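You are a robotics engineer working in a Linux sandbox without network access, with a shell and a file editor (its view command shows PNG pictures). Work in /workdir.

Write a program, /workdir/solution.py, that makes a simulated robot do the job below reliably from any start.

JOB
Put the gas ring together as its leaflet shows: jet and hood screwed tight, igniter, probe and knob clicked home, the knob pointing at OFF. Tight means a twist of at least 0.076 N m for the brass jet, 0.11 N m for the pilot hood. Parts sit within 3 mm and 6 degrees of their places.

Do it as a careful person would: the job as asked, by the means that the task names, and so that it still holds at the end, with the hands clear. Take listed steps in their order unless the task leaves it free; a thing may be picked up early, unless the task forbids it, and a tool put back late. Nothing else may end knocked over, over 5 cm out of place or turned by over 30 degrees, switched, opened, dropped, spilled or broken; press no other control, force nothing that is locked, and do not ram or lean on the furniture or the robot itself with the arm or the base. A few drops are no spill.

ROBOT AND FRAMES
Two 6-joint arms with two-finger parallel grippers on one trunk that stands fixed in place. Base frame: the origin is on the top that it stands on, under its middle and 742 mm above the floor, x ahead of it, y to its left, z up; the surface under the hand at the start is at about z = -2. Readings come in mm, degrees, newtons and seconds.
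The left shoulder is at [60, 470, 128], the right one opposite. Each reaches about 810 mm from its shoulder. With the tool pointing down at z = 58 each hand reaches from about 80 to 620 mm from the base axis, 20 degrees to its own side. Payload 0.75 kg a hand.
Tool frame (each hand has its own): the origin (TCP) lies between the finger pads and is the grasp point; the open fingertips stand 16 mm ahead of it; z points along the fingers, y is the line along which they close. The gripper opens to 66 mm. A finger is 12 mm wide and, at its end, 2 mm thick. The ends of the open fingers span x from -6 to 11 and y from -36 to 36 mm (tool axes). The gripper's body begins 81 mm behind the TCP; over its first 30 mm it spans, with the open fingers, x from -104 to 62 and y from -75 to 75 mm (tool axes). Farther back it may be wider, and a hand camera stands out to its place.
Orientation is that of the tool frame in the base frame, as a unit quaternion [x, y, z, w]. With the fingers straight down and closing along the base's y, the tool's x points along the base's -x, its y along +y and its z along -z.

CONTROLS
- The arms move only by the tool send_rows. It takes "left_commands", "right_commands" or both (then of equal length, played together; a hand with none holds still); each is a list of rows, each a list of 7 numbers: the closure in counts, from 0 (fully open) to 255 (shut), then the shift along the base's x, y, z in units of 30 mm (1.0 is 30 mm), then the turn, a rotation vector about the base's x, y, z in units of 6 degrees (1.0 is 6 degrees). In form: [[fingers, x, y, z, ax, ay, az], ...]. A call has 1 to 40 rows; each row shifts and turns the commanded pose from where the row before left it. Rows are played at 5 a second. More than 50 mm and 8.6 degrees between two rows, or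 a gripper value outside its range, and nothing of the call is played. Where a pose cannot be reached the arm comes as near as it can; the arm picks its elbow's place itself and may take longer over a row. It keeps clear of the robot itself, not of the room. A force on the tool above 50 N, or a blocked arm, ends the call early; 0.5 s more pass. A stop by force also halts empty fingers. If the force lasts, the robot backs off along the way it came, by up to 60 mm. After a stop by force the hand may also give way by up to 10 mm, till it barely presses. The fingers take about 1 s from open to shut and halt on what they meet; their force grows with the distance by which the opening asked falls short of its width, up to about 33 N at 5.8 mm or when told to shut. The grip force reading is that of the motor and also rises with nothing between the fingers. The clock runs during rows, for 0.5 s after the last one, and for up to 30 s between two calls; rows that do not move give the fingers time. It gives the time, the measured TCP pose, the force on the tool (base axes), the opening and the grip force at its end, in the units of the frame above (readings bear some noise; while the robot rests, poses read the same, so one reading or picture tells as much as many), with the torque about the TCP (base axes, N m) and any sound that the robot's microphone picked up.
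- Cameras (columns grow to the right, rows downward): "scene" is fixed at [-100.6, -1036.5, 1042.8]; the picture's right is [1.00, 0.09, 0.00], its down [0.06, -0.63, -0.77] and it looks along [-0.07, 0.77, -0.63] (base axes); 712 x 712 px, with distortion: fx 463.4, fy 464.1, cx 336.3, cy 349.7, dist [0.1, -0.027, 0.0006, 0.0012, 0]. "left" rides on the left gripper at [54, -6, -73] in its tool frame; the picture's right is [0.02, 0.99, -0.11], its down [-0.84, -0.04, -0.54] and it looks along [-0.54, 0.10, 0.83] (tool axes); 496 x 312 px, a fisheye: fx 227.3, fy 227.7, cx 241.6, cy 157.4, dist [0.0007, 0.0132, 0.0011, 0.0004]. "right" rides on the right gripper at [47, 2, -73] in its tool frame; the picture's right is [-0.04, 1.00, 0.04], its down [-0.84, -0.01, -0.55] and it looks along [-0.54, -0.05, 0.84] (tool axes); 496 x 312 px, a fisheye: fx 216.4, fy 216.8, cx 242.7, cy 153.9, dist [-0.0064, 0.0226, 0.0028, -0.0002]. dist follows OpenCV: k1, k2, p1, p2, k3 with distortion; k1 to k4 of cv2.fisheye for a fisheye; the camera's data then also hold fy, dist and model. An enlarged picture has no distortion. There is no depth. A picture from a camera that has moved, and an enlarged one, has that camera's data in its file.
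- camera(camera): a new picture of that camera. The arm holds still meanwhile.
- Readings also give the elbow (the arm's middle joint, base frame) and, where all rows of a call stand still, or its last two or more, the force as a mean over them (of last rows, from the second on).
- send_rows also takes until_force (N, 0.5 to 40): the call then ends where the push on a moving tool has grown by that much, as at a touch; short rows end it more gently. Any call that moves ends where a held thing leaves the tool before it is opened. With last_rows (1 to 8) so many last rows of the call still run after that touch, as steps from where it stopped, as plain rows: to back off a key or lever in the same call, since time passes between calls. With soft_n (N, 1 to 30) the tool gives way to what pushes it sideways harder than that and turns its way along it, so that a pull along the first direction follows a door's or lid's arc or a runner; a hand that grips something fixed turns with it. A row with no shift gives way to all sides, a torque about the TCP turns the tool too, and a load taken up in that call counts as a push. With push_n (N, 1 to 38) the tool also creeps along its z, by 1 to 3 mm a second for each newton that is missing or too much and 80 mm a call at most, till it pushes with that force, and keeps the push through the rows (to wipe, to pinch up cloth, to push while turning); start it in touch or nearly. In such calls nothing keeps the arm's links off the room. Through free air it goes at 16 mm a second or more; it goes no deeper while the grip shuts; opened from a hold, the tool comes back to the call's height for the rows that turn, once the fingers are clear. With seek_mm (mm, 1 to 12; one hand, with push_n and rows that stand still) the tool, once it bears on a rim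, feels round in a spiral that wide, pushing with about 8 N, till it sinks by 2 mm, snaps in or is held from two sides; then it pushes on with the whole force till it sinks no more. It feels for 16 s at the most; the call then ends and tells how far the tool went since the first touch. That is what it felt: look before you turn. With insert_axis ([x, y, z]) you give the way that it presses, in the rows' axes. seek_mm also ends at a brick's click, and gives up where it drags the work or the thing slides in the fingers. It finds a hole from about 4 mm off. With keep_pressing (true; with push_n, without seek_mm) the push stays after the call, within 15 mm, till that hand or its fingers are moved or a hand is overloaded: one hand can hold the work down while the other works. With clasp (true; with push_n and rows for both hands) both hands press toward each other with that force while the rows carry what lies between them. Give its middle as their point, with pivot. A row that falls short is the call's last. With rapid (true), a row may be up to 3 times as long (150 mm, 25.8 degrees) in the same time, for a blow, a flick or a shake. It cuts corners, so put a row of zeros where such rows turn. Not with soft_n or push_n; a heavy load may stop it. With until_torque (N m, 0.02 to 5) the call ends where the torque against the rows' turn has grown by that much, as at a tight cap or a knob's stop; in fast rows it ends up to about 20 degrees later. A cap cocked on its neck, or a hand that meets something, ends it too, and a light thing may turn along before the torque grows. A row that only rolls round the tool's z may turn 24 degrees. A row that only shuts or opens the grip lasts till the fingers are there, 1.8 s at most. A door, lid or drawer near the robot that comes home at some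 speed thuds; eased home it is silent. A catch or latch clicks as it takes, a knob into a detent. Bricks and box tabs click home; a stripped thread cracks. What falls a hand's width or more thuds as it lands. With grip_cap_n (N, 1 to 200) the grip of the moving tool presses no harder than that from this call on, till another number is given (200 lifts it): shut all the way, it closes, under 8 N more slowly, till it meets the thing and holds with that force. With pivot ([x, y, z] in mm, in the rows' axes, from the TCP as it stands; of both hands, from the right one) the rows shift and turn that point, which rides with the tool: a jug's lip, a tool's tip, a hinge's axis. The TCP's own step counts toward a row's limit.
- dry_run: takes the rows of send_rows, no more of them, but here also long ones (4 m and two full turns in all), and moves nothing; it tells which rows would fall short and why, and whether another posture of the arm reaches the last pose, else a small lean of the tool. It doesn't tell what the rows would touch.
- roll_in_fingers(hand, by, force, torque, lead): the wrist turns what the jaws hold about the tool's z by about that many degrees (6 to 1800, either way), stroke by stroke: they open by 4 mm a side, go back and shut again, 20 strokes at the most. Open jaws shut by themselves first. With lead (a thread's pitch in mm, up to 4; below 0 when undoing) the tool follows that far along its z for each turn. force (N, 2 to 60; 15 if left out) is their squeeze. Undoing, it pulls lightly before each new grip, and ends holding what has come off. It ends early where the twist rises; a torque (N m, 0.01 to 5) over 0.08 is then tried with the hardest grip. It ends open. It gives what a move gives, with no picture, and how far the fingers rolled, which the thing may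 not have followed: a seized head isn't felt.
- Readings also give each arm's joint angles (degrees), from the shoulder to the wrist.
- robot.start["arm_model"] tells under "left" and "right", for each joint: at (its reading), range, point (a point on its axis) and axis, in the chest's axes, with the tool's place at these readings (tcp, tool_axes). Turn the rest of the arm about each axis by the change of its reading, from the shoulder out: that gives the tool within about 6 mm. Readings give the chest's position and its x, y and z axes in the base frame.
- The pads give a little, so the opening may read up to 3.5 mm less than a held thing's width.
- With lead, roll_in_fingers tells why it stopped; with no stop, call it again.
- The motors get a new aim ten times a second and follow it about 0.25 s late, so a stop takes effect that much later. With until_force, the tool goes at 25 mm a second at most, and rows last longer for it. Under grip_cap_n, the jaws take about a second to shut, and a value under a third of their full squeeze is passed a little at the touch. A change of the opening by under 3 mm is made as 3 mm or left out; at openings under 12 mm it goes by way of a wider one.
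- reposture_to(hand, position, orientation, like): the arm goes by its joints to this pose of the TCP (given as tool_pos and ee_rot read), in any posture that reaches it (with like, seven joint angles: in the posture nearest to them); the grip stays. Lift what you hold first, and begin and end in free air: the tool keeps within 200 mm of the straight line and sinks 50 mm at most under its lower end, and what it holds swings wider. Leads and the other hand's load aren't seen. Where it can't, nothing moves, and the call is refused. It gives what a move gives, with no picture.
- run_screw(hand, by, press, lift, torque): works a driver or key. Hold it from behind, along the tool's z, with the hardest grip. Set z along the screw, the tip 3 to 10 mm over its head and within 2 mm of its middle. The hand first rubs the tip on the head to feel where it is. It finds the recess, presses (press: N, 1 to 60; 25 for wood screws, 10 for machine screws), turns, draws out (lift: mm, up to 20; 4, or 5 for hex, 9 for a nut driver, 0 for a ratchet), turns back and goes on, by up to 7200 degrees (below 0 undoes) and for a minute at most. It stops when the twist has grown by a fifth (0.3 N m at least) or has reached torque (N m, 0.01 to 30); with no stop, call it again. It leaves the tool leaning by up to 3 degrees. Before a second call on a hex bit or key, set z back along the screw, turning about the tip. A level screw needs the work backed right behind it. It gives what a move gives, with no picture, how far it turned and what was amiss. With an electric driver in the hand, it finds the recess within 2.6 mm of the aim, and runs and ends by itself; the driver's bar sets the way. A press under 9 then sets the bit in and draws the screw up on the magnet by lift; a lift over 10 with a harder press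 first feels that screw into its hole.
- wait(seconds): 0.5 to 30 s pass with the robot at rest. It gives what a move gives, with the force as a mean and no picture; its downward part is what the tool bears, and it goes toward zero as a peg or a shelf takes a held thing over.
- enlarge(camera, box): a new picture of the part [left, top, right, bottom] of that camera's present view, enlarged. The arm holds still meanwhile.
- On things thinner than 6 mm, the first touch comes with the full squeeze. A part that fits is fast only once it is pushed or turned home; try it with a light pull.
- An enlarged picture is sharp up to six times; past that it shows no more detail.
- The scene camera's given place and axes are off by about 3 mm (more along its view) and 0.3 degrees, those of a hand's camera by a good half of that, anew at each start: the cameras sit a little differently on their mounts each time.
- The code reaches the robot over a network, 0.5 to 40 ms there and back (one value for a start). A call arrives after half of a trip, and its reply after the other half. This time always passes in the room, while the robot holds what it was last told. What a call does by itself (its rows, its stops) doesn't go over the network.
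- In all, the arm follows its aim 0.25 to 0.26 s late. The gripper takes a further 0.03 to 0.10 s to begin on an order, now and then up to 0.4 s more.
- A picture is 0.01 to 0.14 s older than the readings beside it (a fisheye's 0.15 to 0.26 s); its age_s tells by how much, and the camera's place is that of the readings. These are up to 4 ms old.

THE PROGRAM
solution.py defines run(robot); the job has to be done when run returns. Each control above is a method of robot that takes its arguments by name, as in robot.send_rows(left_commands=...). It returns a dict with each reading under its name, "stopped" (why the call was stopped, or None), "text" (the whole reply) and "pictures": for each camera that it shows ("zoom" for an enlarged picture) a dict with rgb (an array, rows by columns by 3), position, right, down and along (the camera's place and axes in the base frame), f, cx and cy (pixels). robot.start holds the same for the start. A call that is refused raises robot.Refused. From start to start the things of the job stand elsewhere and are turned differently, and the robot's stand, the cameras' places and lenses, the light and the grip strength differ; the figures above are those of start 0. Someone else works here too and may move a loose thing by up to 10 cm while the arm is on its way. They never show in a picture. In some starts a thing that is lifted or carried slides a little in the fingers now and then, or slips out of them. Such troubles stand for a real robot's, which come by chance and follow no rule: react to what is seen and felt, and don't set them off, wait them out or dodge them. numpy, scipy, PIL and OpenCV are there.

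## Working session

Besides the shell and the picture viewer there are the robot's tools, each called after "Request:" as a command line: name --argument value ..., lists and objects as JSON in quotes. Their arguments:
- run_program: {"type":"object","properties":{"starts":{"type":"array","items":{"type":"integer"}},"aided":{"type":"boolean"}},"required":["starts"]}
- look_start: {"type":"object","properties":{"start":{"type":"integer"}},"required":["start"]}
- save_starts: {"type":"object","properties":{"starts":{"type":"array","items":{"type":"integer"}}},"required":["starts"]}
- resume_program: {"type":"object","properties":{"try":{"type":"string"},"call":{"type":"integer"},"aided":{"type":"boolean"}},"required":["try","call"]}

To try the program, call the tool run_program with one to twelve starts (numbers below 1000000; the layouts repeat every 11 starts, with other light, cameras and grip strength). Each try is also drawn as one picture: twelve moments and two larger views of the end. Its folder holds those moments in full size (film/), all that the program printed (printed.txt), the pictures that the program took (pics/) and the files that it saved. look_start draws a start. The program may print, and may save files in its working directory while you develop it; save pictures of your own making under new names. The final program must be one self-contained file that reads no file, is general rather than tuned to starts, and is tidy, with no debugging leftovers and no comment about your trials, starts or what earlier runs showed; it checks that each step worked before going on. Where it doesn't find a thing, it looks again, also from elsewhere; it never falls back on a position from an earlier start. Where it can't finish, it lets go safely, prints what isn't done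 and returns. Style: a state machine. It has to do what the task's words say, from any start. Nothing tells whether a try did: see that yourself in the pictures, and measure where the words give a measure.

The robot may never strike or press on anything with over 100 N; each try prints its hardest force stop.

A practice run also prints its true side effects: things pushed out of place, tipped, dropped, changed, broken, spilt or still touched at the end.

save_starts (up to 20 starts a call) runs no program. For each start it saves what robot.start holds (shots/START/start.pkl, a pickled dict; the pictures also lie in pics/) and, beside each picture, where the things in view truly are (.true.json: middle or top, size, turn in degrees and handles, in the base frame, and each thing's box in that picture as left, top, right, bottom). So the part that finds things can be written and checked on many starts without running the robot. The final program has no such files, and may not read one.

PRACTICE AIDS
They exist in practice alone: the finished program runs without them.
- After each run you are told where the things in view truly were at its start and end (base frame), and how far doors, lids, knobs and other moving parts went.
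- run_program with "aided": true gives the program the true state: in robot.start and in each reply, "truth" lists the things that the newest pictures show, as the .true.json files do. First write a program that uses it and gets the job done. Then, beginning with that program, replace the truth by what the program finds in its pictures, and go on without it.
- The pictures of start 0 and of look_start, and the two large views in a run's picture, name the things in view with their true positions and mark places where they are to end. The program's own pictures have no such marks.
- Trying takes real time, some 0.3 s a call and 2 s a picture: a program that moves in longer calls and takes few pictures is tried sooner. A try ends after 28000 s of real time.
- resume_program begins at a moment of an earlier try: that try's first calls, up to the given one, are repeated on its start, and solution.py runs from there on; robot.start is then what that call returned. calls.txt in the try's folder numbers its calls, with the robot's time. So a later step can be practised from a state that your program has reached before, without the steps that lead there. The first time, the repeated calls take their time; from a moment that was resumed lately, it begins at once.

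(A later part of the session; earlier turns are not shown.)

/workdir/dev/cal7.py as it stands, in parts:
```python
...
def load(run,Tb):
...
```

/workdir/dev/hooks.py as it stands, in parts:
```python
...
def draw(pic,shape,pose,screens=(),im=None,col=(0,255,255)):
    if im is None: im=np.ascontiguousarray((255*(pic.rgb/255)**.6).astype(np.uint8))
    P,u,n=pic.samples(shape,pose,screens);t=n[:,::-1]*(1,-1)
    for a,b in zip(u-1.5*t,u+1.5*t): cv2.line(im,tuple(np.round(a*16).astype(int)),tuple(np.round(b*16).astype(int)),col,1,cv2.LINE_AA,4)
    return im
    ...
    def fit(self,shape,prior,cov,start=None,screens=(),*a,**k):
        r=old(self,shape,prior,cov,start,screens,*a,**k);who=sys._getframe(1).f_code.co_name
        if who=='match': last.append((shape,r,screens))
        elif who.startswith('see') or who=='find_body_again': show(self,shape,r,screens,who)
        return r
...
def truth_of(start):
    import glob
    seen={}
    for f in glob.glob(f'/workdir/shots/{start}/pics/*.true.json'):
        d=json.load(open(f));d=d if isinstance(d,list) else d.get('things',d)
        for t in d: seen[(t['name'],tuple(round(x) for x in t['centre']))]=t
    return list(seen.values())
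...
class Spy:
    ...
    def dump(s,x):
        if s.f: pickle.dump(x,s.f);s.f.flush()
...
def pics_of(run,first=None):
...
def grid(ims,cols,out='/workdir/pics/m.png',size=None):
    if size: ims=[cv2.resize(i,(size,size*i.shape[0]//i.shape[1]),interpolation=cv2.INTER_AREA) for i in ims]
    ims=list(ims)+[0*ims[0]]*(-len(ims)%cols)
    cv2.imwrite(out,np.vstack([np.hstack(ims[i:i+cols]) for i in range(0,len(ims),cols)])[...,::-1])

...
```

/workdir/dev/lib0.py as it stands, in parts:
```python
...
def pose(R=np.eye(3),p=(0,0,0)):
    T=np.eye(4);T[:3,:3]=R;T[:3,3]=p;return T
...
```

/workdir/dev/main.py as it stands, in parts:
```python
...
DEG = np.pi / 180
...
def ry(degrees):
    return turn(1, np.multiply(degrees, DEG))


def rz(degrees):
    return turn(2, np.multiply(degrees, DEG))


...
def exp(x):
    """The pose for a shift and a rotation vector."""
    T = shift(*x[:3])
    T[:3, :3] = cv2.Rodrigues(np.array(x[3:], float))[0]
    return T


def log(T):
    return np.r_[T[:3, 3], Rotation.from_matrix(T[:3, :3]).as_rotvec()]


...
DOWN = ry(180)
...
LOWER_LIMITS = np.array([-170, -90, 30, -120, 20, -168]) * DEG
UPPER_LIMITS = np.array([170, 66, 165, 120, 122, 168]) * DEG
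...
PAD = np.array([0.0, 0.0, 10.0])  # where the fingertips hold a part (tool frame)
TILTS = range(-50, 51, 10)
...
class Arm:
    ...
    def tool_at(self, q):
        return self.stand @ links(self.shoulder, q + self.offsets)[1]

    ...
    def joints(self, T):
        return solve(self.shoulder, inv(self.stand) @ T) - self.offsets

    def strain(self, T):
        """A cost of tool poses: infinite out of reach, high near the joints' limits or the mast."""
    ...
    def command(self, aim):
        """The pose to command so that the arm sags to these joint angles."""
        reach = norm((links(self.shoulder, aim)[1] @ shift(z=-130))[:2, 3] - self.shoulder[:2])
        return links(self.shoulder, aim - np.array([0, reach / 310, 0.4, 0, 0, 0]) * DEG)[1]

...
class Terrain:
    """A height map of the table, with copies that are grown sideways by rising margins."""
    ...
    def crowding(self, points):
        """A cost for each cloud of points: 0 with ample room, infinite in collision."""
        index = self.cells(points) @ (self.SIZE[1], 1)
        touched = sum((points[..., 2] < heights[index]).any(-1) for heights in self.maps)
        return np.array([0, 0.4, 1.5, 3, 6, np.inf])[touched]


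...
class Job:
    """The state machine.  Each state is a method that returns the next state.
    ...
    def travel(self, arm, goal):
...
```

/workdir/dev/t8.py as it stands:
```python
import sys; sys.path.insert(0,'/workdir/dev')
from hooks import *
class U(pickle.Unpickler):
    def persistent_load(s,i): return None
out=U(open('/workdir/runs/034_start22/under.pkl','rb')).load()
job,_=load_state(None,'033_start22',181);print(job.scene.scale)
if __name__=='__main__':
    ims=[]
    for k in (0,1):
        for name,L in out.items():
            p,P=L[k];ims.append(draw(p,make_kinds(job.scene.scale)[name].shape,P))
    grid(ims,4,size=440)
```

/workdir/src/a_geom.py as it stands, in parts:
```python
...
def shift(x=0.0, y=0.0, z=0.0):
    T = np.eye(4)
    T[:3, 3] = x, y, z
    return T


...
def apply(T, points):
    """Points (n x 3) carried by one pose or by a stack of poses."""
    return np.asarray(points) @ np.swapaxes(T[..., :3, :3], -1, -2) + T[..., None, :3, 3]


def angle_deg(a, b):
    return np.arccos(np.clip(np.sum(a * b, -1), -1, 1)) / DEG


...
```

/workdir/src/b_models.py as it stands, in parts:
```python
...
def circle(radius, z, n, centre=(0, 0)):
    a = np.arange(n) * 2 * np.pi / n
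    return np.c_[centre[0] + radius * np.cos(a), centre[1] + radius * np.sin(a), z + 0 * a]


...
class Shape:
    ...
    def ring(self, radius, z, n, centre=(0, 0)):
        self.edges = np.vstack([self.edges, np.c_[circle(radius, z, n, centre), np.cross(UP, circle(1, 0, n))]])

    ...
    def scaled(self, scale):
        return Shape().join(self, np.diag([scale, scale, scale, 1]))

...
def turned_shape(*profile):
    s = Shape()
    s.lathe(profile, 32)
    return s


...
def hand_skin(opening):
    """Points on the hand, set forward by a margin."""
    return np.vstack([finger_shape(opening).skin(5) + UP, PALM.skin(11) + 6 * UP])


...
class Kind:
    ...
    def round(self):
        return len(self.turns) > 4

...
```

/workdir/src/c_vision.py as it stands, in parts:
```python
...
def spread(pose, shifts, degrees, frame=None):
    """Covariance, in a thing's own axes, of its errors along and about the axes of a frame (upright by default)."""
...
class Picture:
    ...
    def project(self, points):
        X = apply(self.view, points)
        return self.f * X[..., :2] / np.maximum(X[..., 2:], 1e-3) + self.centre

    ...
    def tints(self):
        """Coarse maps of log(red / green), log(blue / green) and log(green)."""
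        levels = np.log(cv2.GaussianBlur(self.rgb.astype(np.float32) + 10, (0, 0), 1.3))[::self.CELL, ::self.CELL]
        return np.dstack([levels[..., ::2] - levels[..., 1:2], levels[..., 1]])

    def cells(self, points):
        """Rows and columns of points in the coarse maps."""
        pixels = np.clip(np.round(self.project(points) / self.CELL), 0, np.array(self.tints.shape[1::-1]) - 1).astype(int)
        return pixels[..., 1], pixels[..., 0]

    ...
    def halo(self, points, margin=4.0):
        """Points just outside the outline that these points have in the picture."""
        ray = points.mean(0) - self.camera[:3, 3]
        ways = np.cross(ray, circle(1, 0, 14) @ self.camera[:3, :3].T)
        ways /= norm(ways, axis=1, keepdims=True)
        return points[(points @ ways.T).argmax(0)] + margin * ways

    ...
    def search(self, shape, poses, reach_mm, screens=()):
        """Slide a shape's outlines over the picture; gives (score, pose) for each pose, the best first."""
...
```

View /workdir/pics/m.png

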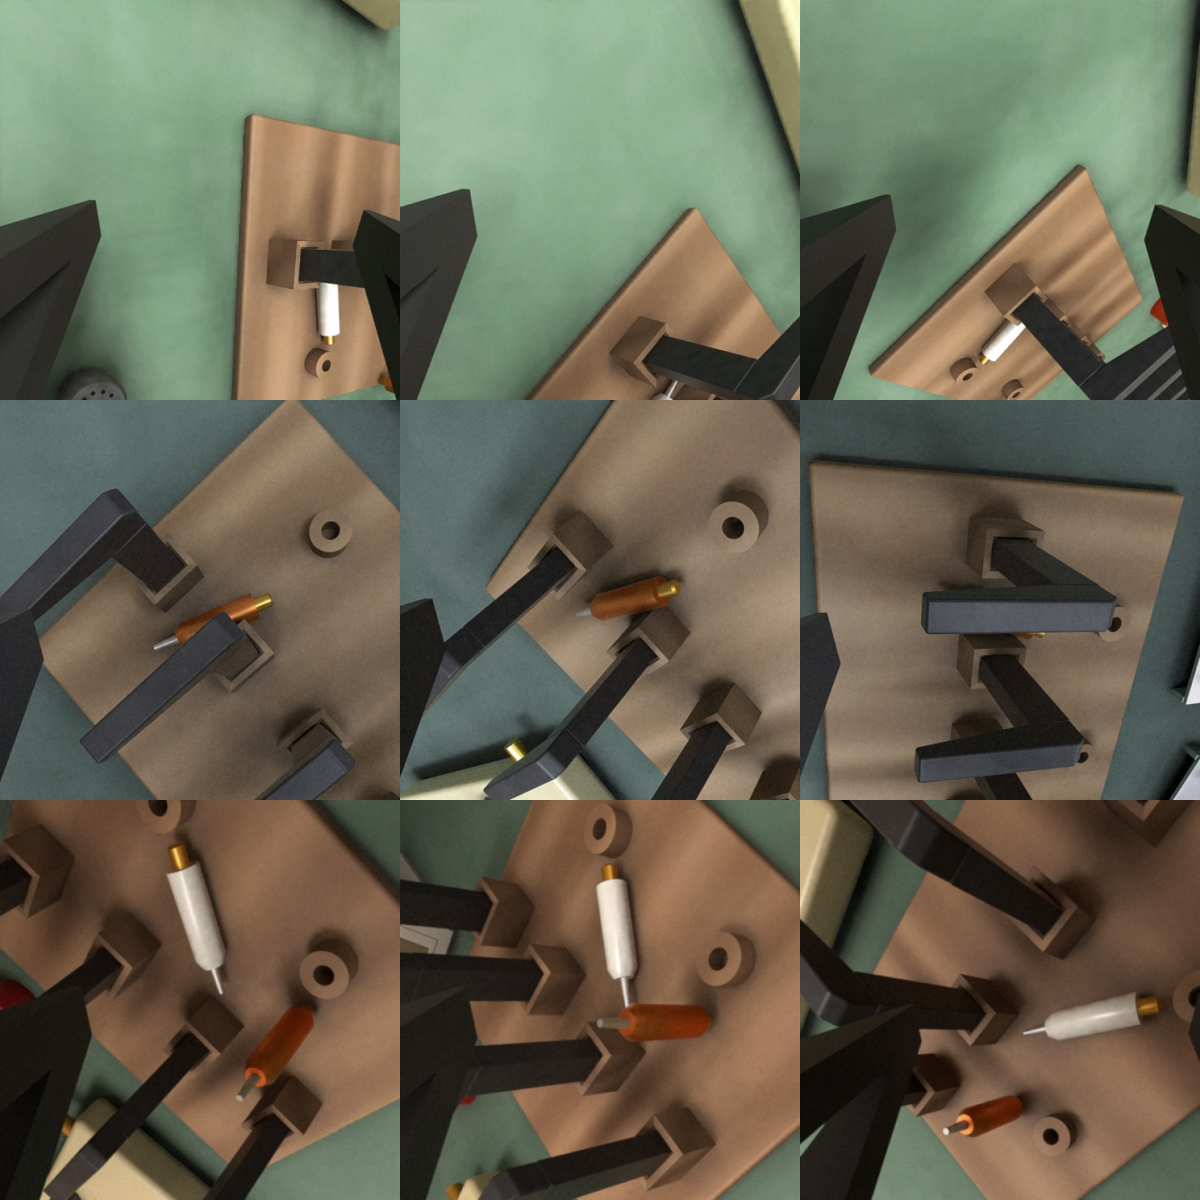

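```bash
cd /workdir && cat > solution.py <<'EOF'
import sys; sys.path.insert(0,'/workdir/dev')
from hooks import *
@quiet
def run(robot):
    s=int(re.findall(r'start(\d+)',os.getcwd())[0]);rng=np.random.default_rng(s);job=Job(robot);out=[]
    arm=job.arms[s%2];sg=np.sign(arm.shoulder[1])
    job.travel(arm,shift(300,sg*120,200)@DOWN)
    while len(out)<1500:
        if len(out)%4: r,a=rng.uniform(55,170),rng.uniform(-75,85)*DEG;p=(r*np.cos(a),sg*r*np.sin(a))
        elif len(out)%8: p=(rng.uniform(40,260),sg*rng.uniform(240,560))
        else: p=(rng.uniform(60,260),-sg*rng.uniform(0,220))
        T=shift(*p,rng.uniform(12,40))@rz(rng.uniform(0,360))@ry(rng.choice([0,0,*TILTS]))@DOWN@shift(*-PAD)
        q=arm.joints(T)
        if (q<LOWER_LIMITS).any() or (q>UPPER_LIMITS).any(): continue
        via=q.copy();via[0]=arm.q[0];A=arm.command(arm.aim);rows=[]
        for B in [arm.tool_at((via+arm.q)/2),arm.tool_at(via),T]:
            rows.append([130.,*((B-A)[:3,3]/30).tolist(),*(log(B@inv(A))[3:]/6/DEG).tolist()]);A=B
        try: text=robot.dry_run(**{arm.side+'_commands':rows})['text']
        except robot.Refused as e: text='refused '+str(e)
        out.append((arm.side,T,q,text))
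        if len(out)%100==0: pickle.dump(out,open('dry.pkl','wb'))
    print(len(out))
EOF
```

```text
(no output)
```

Request:
run_program --starts '[0,1]'

```text
start 0: the program ran to its end; ended at 13 s after 1503 calls; force stops 0; side effects: none; picture: runs/035_start0/film.png
truly, at the start (base frame, mm): gas ring body middle [250.0, 175.0, 25.0], turned -174.0 degrees; air collar middle [467.0, 501.0, 17.0], turned -120.0 degrees; burner dish middle [293.0, 440.0, 10.0], turned 9.0 degrees; burner cross middle [438.0, 374.0, 20.0], turned -86.0 degrees; burner head middle [425.0, 232.0, 7.0], turned 129.0 degrees; burner head middle [564.0, 435.0, 7.0], turned 26.0 degrees; burner head middle [127.0, -34.0, 7.0], turned -96.0 degrees; burner head middle [445.0, 92.0, 7.0], turned -91.0 degrees; pan support middle [343.0, -123.0, 49.0], turned -74.0 degrees; pan support middle [388.0, -110.0, 49.0], turned -74.0 degrees; pan support middle [433.0, -97.0, 49.0], turned -74.0 degrees; pan support middle [477.0, -84.0, 49.0], turned -74.0 degrees; brass jet middle [214.0, -37.0, 6.0], turned 117.0 degrees; pilot hood middle [456.0, 181.0, 5.0], turned -119.0 degrees; spark igniter middle [401.0, -210.0, 33.0], turned -13.0 degrees; flame probe middle [464.0, -195.0, 33.0], turned -4.0 degrees
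truly, at the end (base frame, mm): gas ring body middle [250.0, 175.0, 25.0], turned -174.0 degrees; air collar middle [467.0, 501.0, 17.0], turned -120.0 degrees; burner dish middle [293.0, 440.0, 10.0], turned 9.0 degrees; burner cross middle [438.0, 374.0, 20.0], turned -86.0 degrees; burner head middle [425.0, 232.0, 7.0], turned 129.0 degrees; burner head middle [564.0, 435.0, 7.0], turned 26.0 degrees; burner head middle [127.0, -34.0, 7.0], turned -96.0 degrees; burner head middle [445.0, 92.0, 7.0], turned -91.0 degrees; pan support middle [343.0, -123.0, 49.0], turned -74.0 degrees; pan support middle [388.0, -110.0, 49.0], turned -74.0 degrees; pan support middle [433.0, -97.0, 49.0], turned -74.0 degrees; pan support middle [477.0, -84.0, 49.0], turned -74.0 degrees; brass jet middle [214.0, -37.0, 6.0], turned 117.0 degrees; pilot hood middle [456.0, 181.0, 5.0], turned -119.0 degrees; spark igniter middle [401.0, -210.0, 33.0], turned -13.0 degrees; flame probe middle [464.0, -195.0, 33.0], turned -4.0 degrees
1500

start 1: the program ran to its end; ended at 56 s after 1501 calls; force stops 0; side effects: none; picture: runs/035_start1/film.png
truly, at the start (base frame, mm): gas ring body middle [115.0, 240.0, 20.0], turned 8.0 degrees; air collar middle [411.0, 597.0, 11.0], turned 152.0 degrees; burner dish middle [226.0, 563.0, 3.0], turned 110.0 degrees; burner cross middle [517.0, 574.0, 14.0], turned -82.0 degrees; burner head middle [442.0, 387.0, 1.0], turned 19.0 degrees; burner head middle [338.0, 244.0, 1.0], turned 8.0 degrees; burner head middle [256.0, -25.0, 1.0], turned -100.0 degrees; burner head middle [361.0, 310.0, 1.0], turned 82.0 degrees; pan support middle [333.0, 1.0, 45.0], turned -90.0 degrees; pan support middle [382.0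, 1.0, 45.0], turned -90.0 degrees; pan support middle [431.0, 2.0, 45.0], turned -90.0 degrees; pan support middle [480.0, 2.0, 45.0], turned -90.0 degrees; brass jet middle [112.0, 16.0, -1.0], turned -18.0 degrees; pilot hood middle [389.0, 406.0, -1.0], turned -10.0 degrees; spark igniter middle [368.0, -85.0, 30.0], turned -90.0 degrees; flame probe middle [446.0, -85.0, 30.0], turned -90.0 degrees
truly, at the end (base frame, mm): gas ring body middle [115.0, 240.0, 20.0], turned 8.0 degrees; air collar middle [411.0, 597.0, 11.0], turned 152.0 degrees; burner dish middle [226.0, 563.0, 3.0], turned 110.0 degrees; burner cross middle [517.0, 574.0, 14.0], turned -82.0 degrees; burner head middle [442.0, 387.0, 1.0], turned 19.0 degrees; burner head middle [338.0, 244.0, 1.0], turned 8.0 degrees; burner head middle [256.0, -25.0, 1.0], turned -100.0 degrees; burner head middle [361.0, 310.0, 1.0], turned 82.0 degrees; pan support middle [333.0, 1.0, 45.0], turned -90.0 degrees; pan support middle [382.0, 1.0, 45.0], turned -90.0 degrees; pan support middle [431.0, 2.0, 45.0], turned -90.0 degrees; pan support middle [480.0, 2.0, 45.0], turned -90.0 degrees; brass jet middle [112.0, 16.0, -1.0], turned -18.0 degrees; pilot hood middle [389.0, 406.0, -1.0], turned -10.0 degrees; spark igniter middle [368.0, -85.0, 30.0], turned -90.0 degrees; flame probe middle [446.0, -85.0, 30.0], turned -90.0 degrees
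1500
```

```bash
cd /workdir && cat > dev/t11.py <<'EOF'
import sys; sys.path.insert(0,'/workdir/dev')
from hooks import *
D=[d for s in (0,1) for d in pickle.load(open(f'/workdir/runs/035_start{s}/dry.pkl','rb'))]
if __name__=='__main__':
    print([(s,[t['centre'] for t in truth_of(s) if 'body' in t['name']][0][:2]) for s in range(11)])
    c=Counter(re.sub(r'[\d.]+ (mm|degrees)',r'X',d[3])[:230] for d in D)
    for k,v in c.most_common(12): print(v,k.replace('\n','|'))
EOF
python3 dev/t11.py
```

```text
[(0, [250.0, 175.0]), (1, [115.0, 240.0]), (2, [246.0, 96.0]), (3, [217.0, 177.0]), (4, [224.0, 129.0]), (5, [327.0, 125.0]), (6, [318.0, 59.0]), (7, [232.0, 142.0]), (8, [231.0, 63.0]), (9, [241.0, 151.0]), (10, [307.0, 137.0])]
1780 every row is in reach
310 right hand would fall short: row 3 (row 3: the arm would meet the robot's body; short by X and X; no clear posture reaches the last pose from here)
296 left hand would fall short: row 3 (row 3: the arm would meet the robot's body; short by X and X; no clear posture reaches the last pose from here)
63 right hand would fall short: row 2, 3 (row 2: the arm would meet the robot's body; short by X and X; no clear posture reaches the last pose from here)
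50 left hand would fall short: row 2, 3 (row 2: the arm would meet the robot's body; short by X and X; no clear posture reaches the last pose from here)
30 left hand would fall short: row 3 (row 3: the arm would meet the robot's body; short by X and X; another posture of the arm reaches the last pose)
28 right hand would fall short: row 3 (row 3: the arm would meet the robot's body; short by X and X; another posture of the arm reaches the last pose)
3 left hand would fall short: row 3 (row 3: the arm would meet the robot's body; short by X and X; no clear posture reaches the last pose from here; it does with the tool turned by [-3.0, 15.0, 0.0] degrees about the base axes)
3 left hand would fall short: row 3 (row 3: the arm would meet the robot's body; short by X and X; no clear posture reaches the last pose from here; it does with the tool turned by [-13.0, 7.0, 0.0] degrees about the base axes)
3 left hand would fall short: row 3 (row 3: the arm would meet the robot's body; short by X and X; no clear posture reaches the last pose from here; it does with the tool turned by [-11.0, 10.0, 0.0] degrees about the base axes)
3 left hand would fall short: row 3 (row 3: the arm would meet the robot's body; short by X and X; no clear posture reaches the last pose from here; it does with the tool turned by [8.0, 13.0, 0.0] degrees about the base axes)
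3 left hand would fall short: row 3 (row 3: the arm would meet the robot's body; short by X and X; no clear posture reaches the last pose from here; it does with the tool turned by [-15.0, -1.0, 0.0] degrees about the base axes)
```

```bash
cd /workdir && cat > dev/t12.py <<'EOF'
from t11 import *
class R: start=pickle.load(open('/workdir/shots/0/start.pkl','rb'))
arms={s:Arm(R,s) for s in('left','right')}
D=[d for d in D if 'row 1' not in d[3].split('(')[0] and 'row 2' not in d[3].split('(')[0]]
T=np.array([d[1] for d in D]);bad=np.array(['short' in d[3] for d in D])
ter=Terrain(np.full(Terrain.SIZE,-99,np.float32),FIXTURES)
crowd=ter.crowding(apply(T,hand_skin(32)));strain=np.array([arms[d[0]].strain(d[1]) for d in D])
mast=norm(T[:,:2,3],axis=1)<235
if __name__=='__main__':
  for nm,m in(('mast',mast),('other',~mast)):
    for c in np.unique(crowd):
        k=m&(crowd==c)&np.isfinite(strain);print(nm,c,k.sum(),(bad&k).sum())
    k=m&np.isinf(strain);print(nm,'strain inf',k.sum(),(bad&k).sum())
  im=np.full((700,1400,3),255,np.uint8)
  for d,b,c,s in zip(D,bad,crowd,strain):
    if not np.isfinite(s): continue
    up=angle_deg(d[1][:3,2],-UP)<1;p=d[1][:2,3]*(1,1 if d[0]=='left' else -1)
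    cv2.circle(im,(int(1000-1.7*p[1]),int(650-2.2*p[0])),4 if up else 2,((0,0,255) if np.isfinite(c) else (200,0,200)) if b else ((0,160,0) if np.isfinite(c) else (255,0,0)),-1)
  cv2.imwrite('/workdir/pics/m.png',im)
EOF
cd dev && python3 t12.py
```

```text
mast 0.0 1099 8
mast 0.4 137 26
mast 1.5 85 28
mast 3.0 54 23
mast 6.0 25 7
mast inf 425 326
mast strain inf 747 593
other 0.0 241 34
other 0.4 15 9
other 1.5 3 1
other 3.0 1 0
other 6.0 2 2
other inf 7 5
other strain inf 1 0
```

View /workdir/pics/m.png

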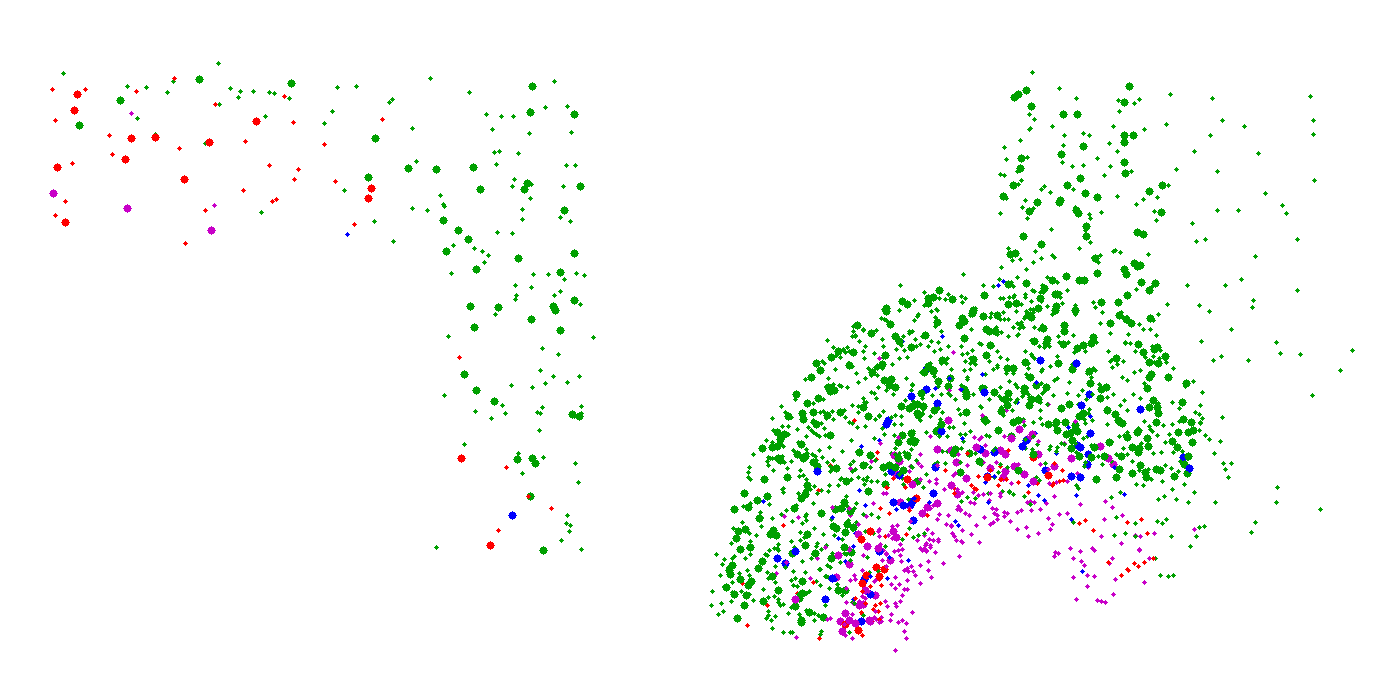

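```bash
cd /workdir && cat > dev/t13.py <<'EOF'
from t12 import *
from scipy.optimize import minimize
sg=np.array([1 if d[0]=='left' else -1 for d in D])
Tm,bm,sm=T[mast],bad[mast],sg[mast]
sh=np.c_[60+0*sm,470*sm];w=(Tm[:,:3,3]-HAND*Tm[:,:3,2])[:,:2];out=w-sh
al=np.clip(-(out*sh).sum(1)/(out*out).sum(1),0,1);fore=norm(sh+al[:,None]*out,axis=1)
def dist(x):
    P=x[1:].reshape(-1,4);pts=np.vstack([P[:,:3],P[:,:3]*(1,-1,1)])
    return np.c_[norm(apply(Tm,pts)[...,:2],axis=2)-np.r_[P[:,3],P[:,3]],fore-x[0]]
def loss(x,t):
    d=dist(x);m=d.min(1);m=m-t*np.log(np.exp(-(d-m[:,None])/t).sum(1))
    return np.logaddexp(0,np.where(bm,m,-m)/t).sum()*t
x=np.r_[70,0,0,0,85,0,40,-80,70,-80,0,-110,70,50,0,-80,60,0,0,-170,70.]
for t in(5,2,1,.5):
    x=minimize(loss,x,(t,),method='L-BFGS-B').x;d=dist(x).min(1);print(t,((d>0)&bm).sum(),((d<0)&~bm).sum(),x[0]);print(x[1:].reshape(-1,4))
print(np.bincount(dist(x).argmin(1)[abs(d)<8]));print(np.sort(d[bm])[-25:],np.sort(d[~bm])[:25])
o=~mast&(T[:,1,3]*sg>200)
p=T[o][:,:3,3];p[:,1]=p[:,1]*sg[o]-470
for a,b,l,q in sorted(zip(p.tolist(),bad[o],T[o][:,:3,2].tolist(),np.array([d[2] for d in D])[o].tolist()),key=lambda i:np.hypot(i[0][0]-60,i[0][1]))[:95:]:
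    if b or np.hypot(a[0]-60,a[1])<170: print(int(b),np.round(a).astype(int),round(np.hypot(a[0]-60,a[1])),round(q[2]/DEG),round(q[4]/DEG),end=' | ')
EOF
cd dev && python3 t13.py
```

```text
5 61 30 26.82699095566359
[[   5.21    3.38  -28.2    27.3 ]
 [   0.53   33.41   -9.07   68.  ]
 [ -80.82    0.   -159.56   36.98]
 [  -4.87   -0.   -121.91   69.15]
 [  -2.11   56.75  -96.93   46.06]]
2 47 42 27.173690091691004
[[   5.21    3.38  -28.2    27.3 ]
 [   0.25   33.87   -9.48   68.42]
 [ -87.6    -4.69 -158.22   34.88]
 [  -2.19   -1.28 -122.1    71.45]
 [  -1.3    62.1  -100.14   42.32]]
1 46 43 27.77222203755336
[[   5.21    3.38  -28.2    27.3 ]
 [   0.27   34.29   -8.96   68.03]
 [ -89.36   -5.37 -158.4    34.32]
 [  -0.87   -1.68 -123.63   71.25]
 [  -1.11   62.57 -100.68   41.96]]
0.5 45 46 28.083031478498373
[[   5.21    3.38  -28.2    27.3 ]
 [   0.26   34.38   -8.2    67.74]
 [ -89.29   -5.13 -158.71   34.73]
 [  -0.42   -1.37 -124.38   71.5 ]
 [  -1.22   62.85 -101.13   41.64]]
[ 0 83 32 27 34  0 93 25 26 33 29]
[ 1.99  2.1   2.16  2.25  3.31  3.35  3.83  3.97  4.02  4.16  4.66  4.96  5.99  6.31  7.08  8.6   9.74 10.41 10.88 10.96 11.89 12.76 13.19 17.54 22.39] [-15.66 -13.98 -13.11  -7.9   -6.66  -6.64  -5.85  -5.5   -5.38  -5.25  -4.9   -4.49  -4.28  -4.08  -3.79  -3.19  -3.18  -3.04  -2.94  -2.91  -2.84  -2.81  -2.76  -2.16  -2.1 ]
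1 [185   9  32] 125 150 65 | 1 [191  -6  50] 131 157 58 | 0 [  47 -139   41] 139 140 78 | 1 [200  -3  36] 140 145 70 | 1 [202  -8  42] 142 147 67 | 0 [199 -36  27] 143 133 83 | 1 [201  44  25] 147 157 48 | 1 [204 -42  35] 150 135 82 | 1 [209 -25  35] 151 140 72 | 1 [205 -44  48] 151 150 61 | 0 [ 115 -143   34] 154 142 70 | 1 [214  10  33] 154 155 50 | 0 [189 -86  25] 155 130 84 | 1 [  87 -153   50] 156 153 55 | 1 [194  80  36] 156 155 51 | 0 [  93 -155   48] 158 143 71 | 1 [193 -90  26] 161 146 61 | 1 [197  86  32] 162 133 82 | 1 [214 -55  40] 163 152 54 | 1 [204  80  22] 165 147 62 | 1 [220 -41  33] 165 146 69 | 0 [ 143 -146   38] 167 139 71 | 0 [ 125 -155   47] 168 152 54 | 1 [228  13  27] 168 137 74 | 1 [219 -57  22] 169 149 53 | 1 [223  44  46] 169 152 53 | 1 [ 133 -152   29] 169 147 67 | 0 [ 108 -162   43] 169 142 66 | 0 [ 195 -102   26] 169 144 61 | 0 [ 186 -113   36] 169 148 57 | 1 [231  -5  47] 171 151 53 | 1 [  47 -170   41] 171 152 52 | 1 [207  87  40] 171 152 51 | 1 [213 -79  26] 172 149 56 | 1 [231 -26  23] 173 145 59 | 1 [225  52  48] 173 154 53 | 1 [233  27  44] 175 151 52 | 1 [205 -98  49] 175 150 54 | 1 [  54 -175   28] 175 159 44 | 1 [232  41  44] 177 150 52 | 1 [221  76  44] 178 143 75 | 1 [219  84  23] 180 152 46 | 1 [ 210 -101   42] 180 150 51 | 1 [  83 -180   39] 181 141 76 | 1 [234  54  47] 182 142 68 | 1 [240 -33  27] 183 151 47 | 1 [230 -72  37] 185 147 55 | 1 [240 -54  28] 188 149 50 | 1 [248  -8  39] 188 143 74 | 1 [244  41  28] 188 156 38 | 1 [  70 -193   26] 193 156 42 | 1 [251 -49  25] 198 161 40 | 1 [254  38  48] 198 161 42 | 
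```

```bash
cd /workdir && cat > dev/t14.py <<'EOF'
from t12 import *
from scipy.optimize import minimize
sg=np.array([1 if d[0]=='left' else -1 for d in D])
o=~mast&(T[:,1,3]*sg>200);Tm,bm=T[o].copy(),bad[o];Tm[:,0,3]-=60;Tm[:,1,3]-=470*sg[o];Q=np.array([d[2] for d in D])[o]
def dist(x):
    P=x.reshape(-1,4);pts=np.vstack([P[:,:3],P[:,:3]*(1,-1,1)])
    return norm(apply(Tm,pts)[...,:2],axis=2)-np.r_[P[:,3],P[:,3]]
def loss(x,t):
    d=dist(x);m=d.min(1);m=m-t*np.log(np.exp(-(d-m[:,None])/t).sum(1))
    return np.logaddexp(0,np.where(bm,m,-m)/t).sum()*t+.01*(((x-x0).reshape(-1,4)[:,:3])**2).sum()
x=x0=np.r_[0,34,-8,110,-89,0,-159,100,0,0,-124,120,0,63,-101,90.]
for t in(5,2,1):
    x=minimize(loss,x,(t,),method='L-BFGS-B').x;d=dist(x).min(1);print(t,len(bm),bm.sum(),((d>0)&bm).sum(),((d<0)&~bm).sum());print(x.reshape(-1,4))
print(np.bincount(dist(x).argmin(1)[abs(d)<8]));print(np.sort(d[bm])[-15:],np.sort(d[~bm])[:15])
for k in np.where(bm&(d>0))[0]: print(Tm[k,:3,3],Q[k]/DEG,re.search('short by.{12}',np.array([x[3] for x in D])[o][k])[0])
EOF
cd dev && python3 t14.py
```

```text
5 216 51 12 9
[[   7.44   41.18  -22.    152.6 ]
 [ -88.76   -0.   -159.26   97.55]
 [  -0.01    0.   -124.01   78.07]
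 [  -8.86   54.83 -104.9   133.29]]
2 216 51 10 11
[[   7.62   43.56  -19.84  151.5 ]
 [ -88.95    0.   -159.     98.97]
 [  -0.      0.   -124.     78.07]
 [  -9.15   52.69 -101.33  136.7 ]]
1 216 51 11 11
[[   8.09   45.11  -18.36  150.51]
 [ -89.     -0.   -159.     98.97]
 [  -0.     -0.   -124.     78.07]
 [  -9.39   52.6  -101.54  136.55]]
[13  0  0  2 24  0  0  8]
[-2.24 -1.54 -0.65 -0.16  0.6   1.45  1.53  1.61  7.71  9.64 10.9  11.18 15.27 16.01 29.65] [-27.72 -14.12  -8.54  -6.25  -5.72  -5.64  -4.96  -4.5   -2.43  -1.08  -0.     0.6    1.54   1.71   2.12]
[   4.23 -206.17   32.26] [-106.41  -19.71  154.29   28.65   40.58   93.03] short by 102.0 mm an
[167.82  12.57  26.62] [ 25.37   6.05 137.23 -18.38  74.04 162.94] short by 191.0 mm an
[192.58  72.92  45.57] [ 20.74 -16.57 145.19  -0.    51.38  77.54] short by 202.0 mm an
[194.6   68.11  21.98] [  0.55  -8.93 147.22  25.76  49.76  57.72] short by 134.0 mm an
[137.48  85.55  31.87] [ 52.96  12.55 133.1  -17.09  82.48 167.49] short by 240.0 mm an
[185.38 -74.56  35.61] [-21.91 -16.12 147.27   0.    48.85 -41.15] short by 187.0 mm an
[180.47 -85.81  38.03] [-58.66   9.04 136.89  34.32  76.54  24.35] short by 289.0 mm an
[180.95 106.54  32.17] [ -5.09  -3.93 149.09  45.56  58.95  39.39] short by 174.0 mm an
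[134.23 -79.89  35.78] [-30.76 -25.85 154.77   0.    51.09  -4.67] short by 179.0 mm an
[199.7 -15.6  38.9] [-22.67   0.08 135.99  19.56  69.31  27.69] short by 172.0 mm an
[195.   -87.16  40.34] [-45.47   8.01 130.14  23.62  76.72  24.58] short by 248.0 mm an
```

```bash
cd /workdir && sed -i "s/bad=np.array(\['short' in d\[3\] for d in D\])/bad=np.array(['no clear' in d[3] for d in D])/" dev/t12.py && cd dev && python3 t14.py | tail -16; python3 t13.py | sed -n 19,26p
```

```text
 [  -4.23   55.97 -101.34  122.09]]
2 216 15 4 3
[[   2.76   42.98  -14.19  130.51]
 [ -88.73   -0.   -158.69   77.69]
 [   0.2    -0.   -123.66  137.52]
 [  -5.13   55.79 -100.28  126.14]]
1 216 15 3 3
[[   3.1    42.62  -12.95  130.42]
 [ -88.99   -0.   -158.98   78.25]
 [   0.      0.   -123.99  138.48]
 [  -5.31   55.33  -99.16  127.5 ]]
[ 4  0  1  2  8  2  0 10]
[-19.78 -16.34 -11.83  -9.36  -7.44  -5.24  -4.47  -2.26  -2.05  -2.04  -0.66  -0.23   1.49   1.77   2.19] [-6.49 -5.95 -1.99  0.73  1.51  2.16  2.5   2.92  4.42  4.45  5.89  6.11  6.63  7.08  7.21]
[145.13 -98.39  49.14] [ -34.14  -23.76  150.08    0.     53.68 -124.68] short by 38.0 mm and
[152.93 -79.08  26.42] [ -8.31 -11.71 148.8  -19.76  56.25 -42.29] short by 121.0 mm an
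[143.99  42.14  34.93] [ 38.05  10.64 135.3  -16.3   82.37 -11.84] short by 41.0 mm and
0.5 44 42 12.801361091618814
[[   0.3   -34.13   -8.74   67.99]
 [  -1.44   62.63 -102.14   41.78]
 [ -85.72    1.77 -159.14   38.58]
 [  42.48    0.99 -112.55   34.53]
 [  -9.59  -24.32 -154.71   41.31]]
[101  35  24  12  15  85  38  32  11  11  26]
[ 1.99  2.12  2.19  2.2   2.82  3.19  3.39  3.96  4.29  4.64  5.2   6.1   6.18  7.15  7.51  7.86  9.65  9.84 10.29 10.7  11.48 11.78 13.01 17.27 17.75] [-9.83 -9.51 -8.91 -6.68 -6.57 -6.44 -5.38 -4.57 -4.53 -4.15 -3.86 -3.44 -3.25 -3.18 -3.16 -2.99 -2.86 -2.72 -2.6  -2.36 -2.16 -1.97 -1.91 -1.88 -1.74]
```

```bash
cd /workdir && cat > dev/t15.py <<'EOF'
from t8 import *
cases=[(p,P,job.scene.scale) for p,P in out['head'][1:]]
for run,ns in(('033_start1010',(1409,1355,1358)),('033_start1001',(1613,))):
    for n,state,j,p in pics_of(run):
        if n in ns: cases.append((p,j.part.pose,j.scene.scale))
        if n>max(ns): break
pickle.dump([(p.rgb,p.f,p.centre,p.camera,p.tool,p.fingers,P,s) for p,P,s in cases],open('/workdir/runs/headcases.pkl','wb'))
ims=[]
for p,P,s in cases:
    res=[]
    for z in (2,3,4,5,6,7,8,10):
        sh=turned_shape((12.6,0),(14.15,z),(14.15,14.7),(12.23,17.8));sh.ring(9,0,32);sh=sh.scaled(s)
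        f=p.fit(sh,P,spread(P,(3,3,1.5),(1,1,1)),p.search(sh,[P],6)[0][1]);res.append((f.score,z,sh,f.pose))
    print(np.array([r[0] for r in res]));b=max(res,key=lambda r:r[0])
    u=p.project(apply(b[3],[b[2].middle]))[0].astype(int);c=lambda im:cv2.resize(im[max(u[1]-140,0):u[1]+140,max(u[0]-140,0):u[0]+140],(380,380))
    ims.append(np.vstack([c(draw(p,b[2],b[3])),c((255*(p.rgb/255)**.6).astype(np.uint8))]))
grid(ims,5)
EOF
cd dev && python3 t15.py
```

```text
0.9948221439205747
[0.52 0.54 0.55 0.55 0.53 0.51 0.51 0.51]
[0.72 0.72 0.72 0.72 0.72 0.72 0.72 0.72]
[0.69 0.69 0.69 0.69 0.69 0.69 0.69 0.69]
[0.55 0.56 0.58 0.57 0.57 0.56 0.56 0.55]
[0.53 0.56 0.56 0.56 0.55 0.53 0.52 0.54]
```

View /workdir/pics/m.png

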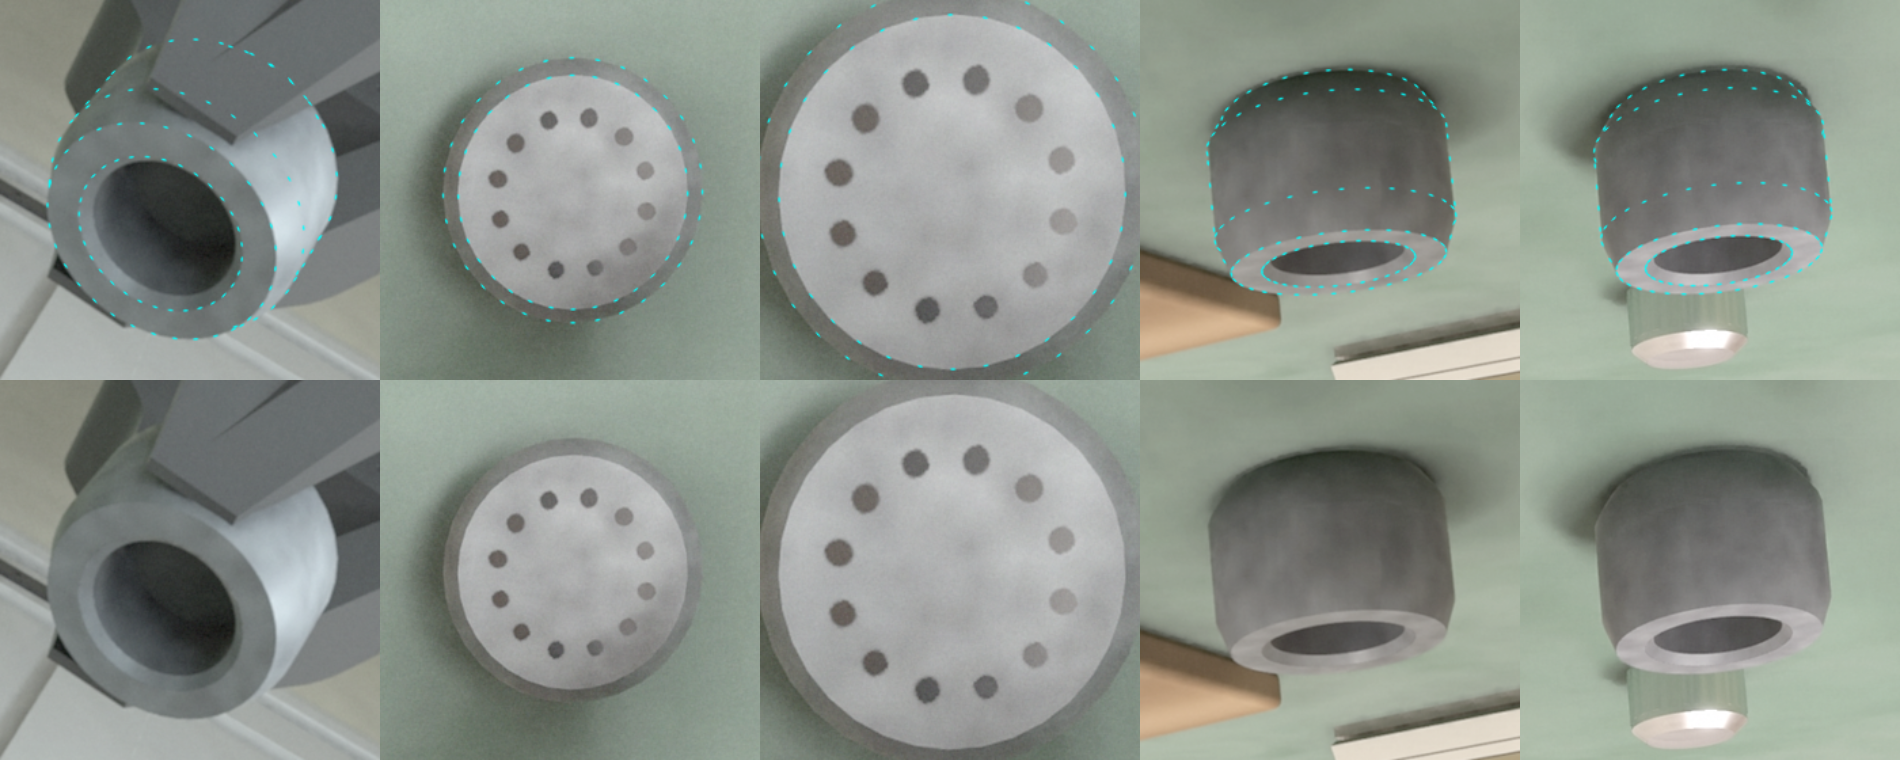

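```bash
cd /workdir && awk '/^PLAN probe/{f=1} f{print} /^> survey/{if(f)exit}' runs/033_start27/log.txt | cut -c1-210 | head -40; echo; tail -32 runs/033_start25/log.txt | grep -v review | cut -c1-130
```

```text
PLAN probe 2 cost 4.5 R to 2 True lean 20 [ 415.21 -195.12    3.3 ] [297.41 128.47  34.73]
> approach 661 670.5 1588
#30   part 0.72 0.57 [-2.74 -2.46  0.11 -0.53  0.13  0.  ]
#31   part 0.75 0.57 [ 0.13 -0.12  0.24  0.08 -0.09  0.  ]
> take 669 684.2 1597
   at part -0.3 [ 1.06 -0.65  0.31  0.28  0.22 -0.24] [-1.2 -0.5  2.5]
#32   held 0.66 10.0 [ 0.09  0.13 -0.18 -0.03  0.27 -0.01]
> carry 683 694.5 1607
> seat 686 711.5 1624
#33   held 0.62 10.0 [-0.8  -0.    1.22 -0.03  0.22 -0.01]
#34   body 0.73 [-0.01 -0.33 -0.11  0.01 -0.03  0.06]
   base 0.76 [ 0.01  0.01 -0.02 -0.01 -0.   -0.01]
   entry [ 0.66 -0.11  5.22 -0.32 -0.15  0.34] [ 6.3 17.4 10.6]
   stuck [-0.43  0.51 -8.22] [ 6.3 17.4 10.6]
   stuck [ 0.85 -0.32 -7.95] [ 5.2 14.2 10.4]
   down [ 0.48  0.39  3.25  0.12 -0.29 -0.15] [ 6.5 17.6 10.5] 1
#35   held 0.6 10.0 [ 0.61  0.04 -1.63  0.01 -0.84  0.01]
   SEAT probe [0.51 5.01 0.77 0.  ]
#36   held 0.63 10.0 [-0.21 -0.04 -0.11  0.02  4.96  0.  ]
#37   body 0.74 [-0.11  0.06 -0.11  0.   -0.03  0.02]
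   base 0.76 [ 0.    0.   -0.02 -0.01 -0.   -0.  ]
seat: the probe did not go into its seat
> recover 710 729.3 1653
#38   body again 0.65 [ 0.7   1.51 -0.04  0.01 -0.03 -0.23]
> carry 714 737.8 1662
carry: the right hand did not get to its place
> recover 716 743.8 1668
#39   body again 0.66 [ 0.1  -0.46 -0.08 -0.   -0.04  0.06]
> carry 720 750.3 1676
> set_down 722 757.9 1683
#40   held 0.63 10.0 [-0.34 -0.04  0.16 -0.37  0.04 -0.1 ]
   set [-0.25  2.17 -0.15  0.32  0.22  0.02] [-0.3  0.7  5.3]
> release 734 766.2 1691
> plan 740 770.7 1694
PLAN probe 2 cost 0.4 L to 2 True lean 0 [171.36  60.67  -5.  ] [298.23 127.87  34.35]
> approach 740 770.7 1694
#41   part 0.71 0.21 [ 0.84  1.11  0.13 -0.33 -0.04 -0.  ]
#42   part 0.69 0.14 [-0.24 -0.27  0.87  0.03 -0.17  0.  ]
> search 749 789.9 1707
      [757 send_rows] ['left hand out of reach, approached as far as the arm can: row 3 (row 3: joint 6 at its end (1 is at the shoulder); short by 8.0 mm and 1.0 degrees)']

#92   part 0.7 0.93 [ 0.2  -0.01 -0.1  -0.5  -0.08 -0.  ]
   CHECK head [ 0.2  -0.1   0.51  0.  ] [-1.33  0.12]
> plan 897 951.2 1867
PLAN head 7 cost 29.1 R to None False lean 39 [110.74 -51.49  13.08] [113.55 -56.53   9.69]
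> approach 897 951.2 1867
#93   part 0.52 0.86 [ 0.12  1.98  0.48  0.61 -0.24  0.  ]
#94   part 0.55 0.79 [ 0.03 -0.18  0.47  0.62 -0.39  0.  ]
> take 905 966.9 1877
   at part 0.0 [-0.02 -0.47 -0.01  0.23 -0.16  0.11] [-1.8 -6.5  3.9]
#95   held 0.51 27.8 [ 1.09  0.35  1.46 -0.85 17.14 -0.71]
> carry 918 976.6 1885
> set_down 920 983.5 1893
#96   held 0.71 27.8 [-0.74 -0.44  2.29  0.99 -0.06  0.42]
   set [ 1.24  5.63  0.54 -0.19  0.18 -0.85] [  3.9 -13.3  17. ]
> release 928 989.1 1899
> plan 935 994.3 1903
PLAN head 7 cost 9.9 L to 7 True lean 41 [112.24 -52.19  17.78] [178.19 151.52  82.78]
> approach 935 994.3 1903
#97   part 0.64 0.14 [  3.1  -12.41  -0.19  -2.85  -6.78  -0.  ]
> search 940 1010.8 1913
   found head 0.42 [116.91 -36.91  -3.58] [0.01 0.01 1.  ] 
   found head 0.41 [116.76 -37.02  -3.45] [0.01 0.01 1.  ] 
   found head 0.46 [319.14 -99.14  17.03] [ 0.34 -0.94 -0.  ] OK
   found head 0.42 [319.27 -99.17  17.04] [ 0.33 -0.95  0.  ] 
   found head 0.42 [ 334.7  -124.33   17.61] [-0.61  0.79 -0.  ] 
   found head 0.42 [114.74 -39.     2.17] [-0.    0.01  1.  ] 
   found head 0.41 [114.62 -38.98   2.14] [0.01 0.   1.  ] 
> plan 964 1048.7 1954
plan: no way is left to get the head to its seat
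> finish 964 1048.7 1954
Not done: head, hood, support, support, support, support, knob.
```

```bash
cd /workdir && cat > dev/t16.py <<'EOF'
import sys; sys.path.insert(0,'/workdir/dev')
from hooks import *
ims=[]
for run,ns in(('033_start27',(746,749)),('033_start25',(940,948,956,964))):
    for n,state,j,p in pics_of(run):
        if n in ns:
            P=j.part.pose if run[-1]=='7' else j.part.pose@exp(np.array([3.1,-12.41,-.19,-2.85,-6.78,0])*np.r_[1,1,1,DEG,DEG,DEG])
            c=apply(P,j.part.kind.core);t=p.tints[p.cells(c)]-p.arm.table_tint;h=p.tints[p.cells(p.halo(apply(P,j.part.kind.shape.corners),15))]-p.arm.table_tint
            print(n,p.arm.side,np.percentile(t,[15,50,85],axis=0).T.ravel(),'halo',np.median(h,0),p.arm.table_tint)
            ims.append(draw(p,j.part.kind.shape,P,im=p.rgb.copy()))
        if n>max(ns): break
grid(ims,3,size=400)
EOF
cd dev && python3 t16.py
```

```text
746 left [ 0.38  0.43  0.61 -0.84 -0.76 -0.6  -0.62 -0.58 -0.37] halo [-0.01  0.   -0.02] [-0.17 -0.18  5.17]
749 left [ 0.34  0.44  0.48 -0.86 -0.78 -0.52 -0.63 -0.6  -0.43] halo [-0.01 -0.   -0.03] [-0.17 -0.18  5.17]
940 left [-0.02  0.    0.04 -0.02 -0.01  0.   -0.99 -0.92 -0.79] halo [-0.    0.01  0.29] [-0.2  -0.03  4.86]
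948 right [-0.    0.    0.01  0.01  0.02  0.02  0.2   0.24  0.26] halo [-0.    0.01  0.25] [-0.08 -0.1   4.75]
956 right [-0.02 -0.02 -0.01  0.    0.    0.    0.19  0.19  0.2 ] halo [-0.01  0.01  0.24] [-0.08 -0.1   4.75]
964 right [-0.01  0.02  0.11 -0.03 -0.02  0.11 -0.89 -0.82  0.19] halo [-0.    0.01  0.33] [-0.08 -0.1   4.75]
```

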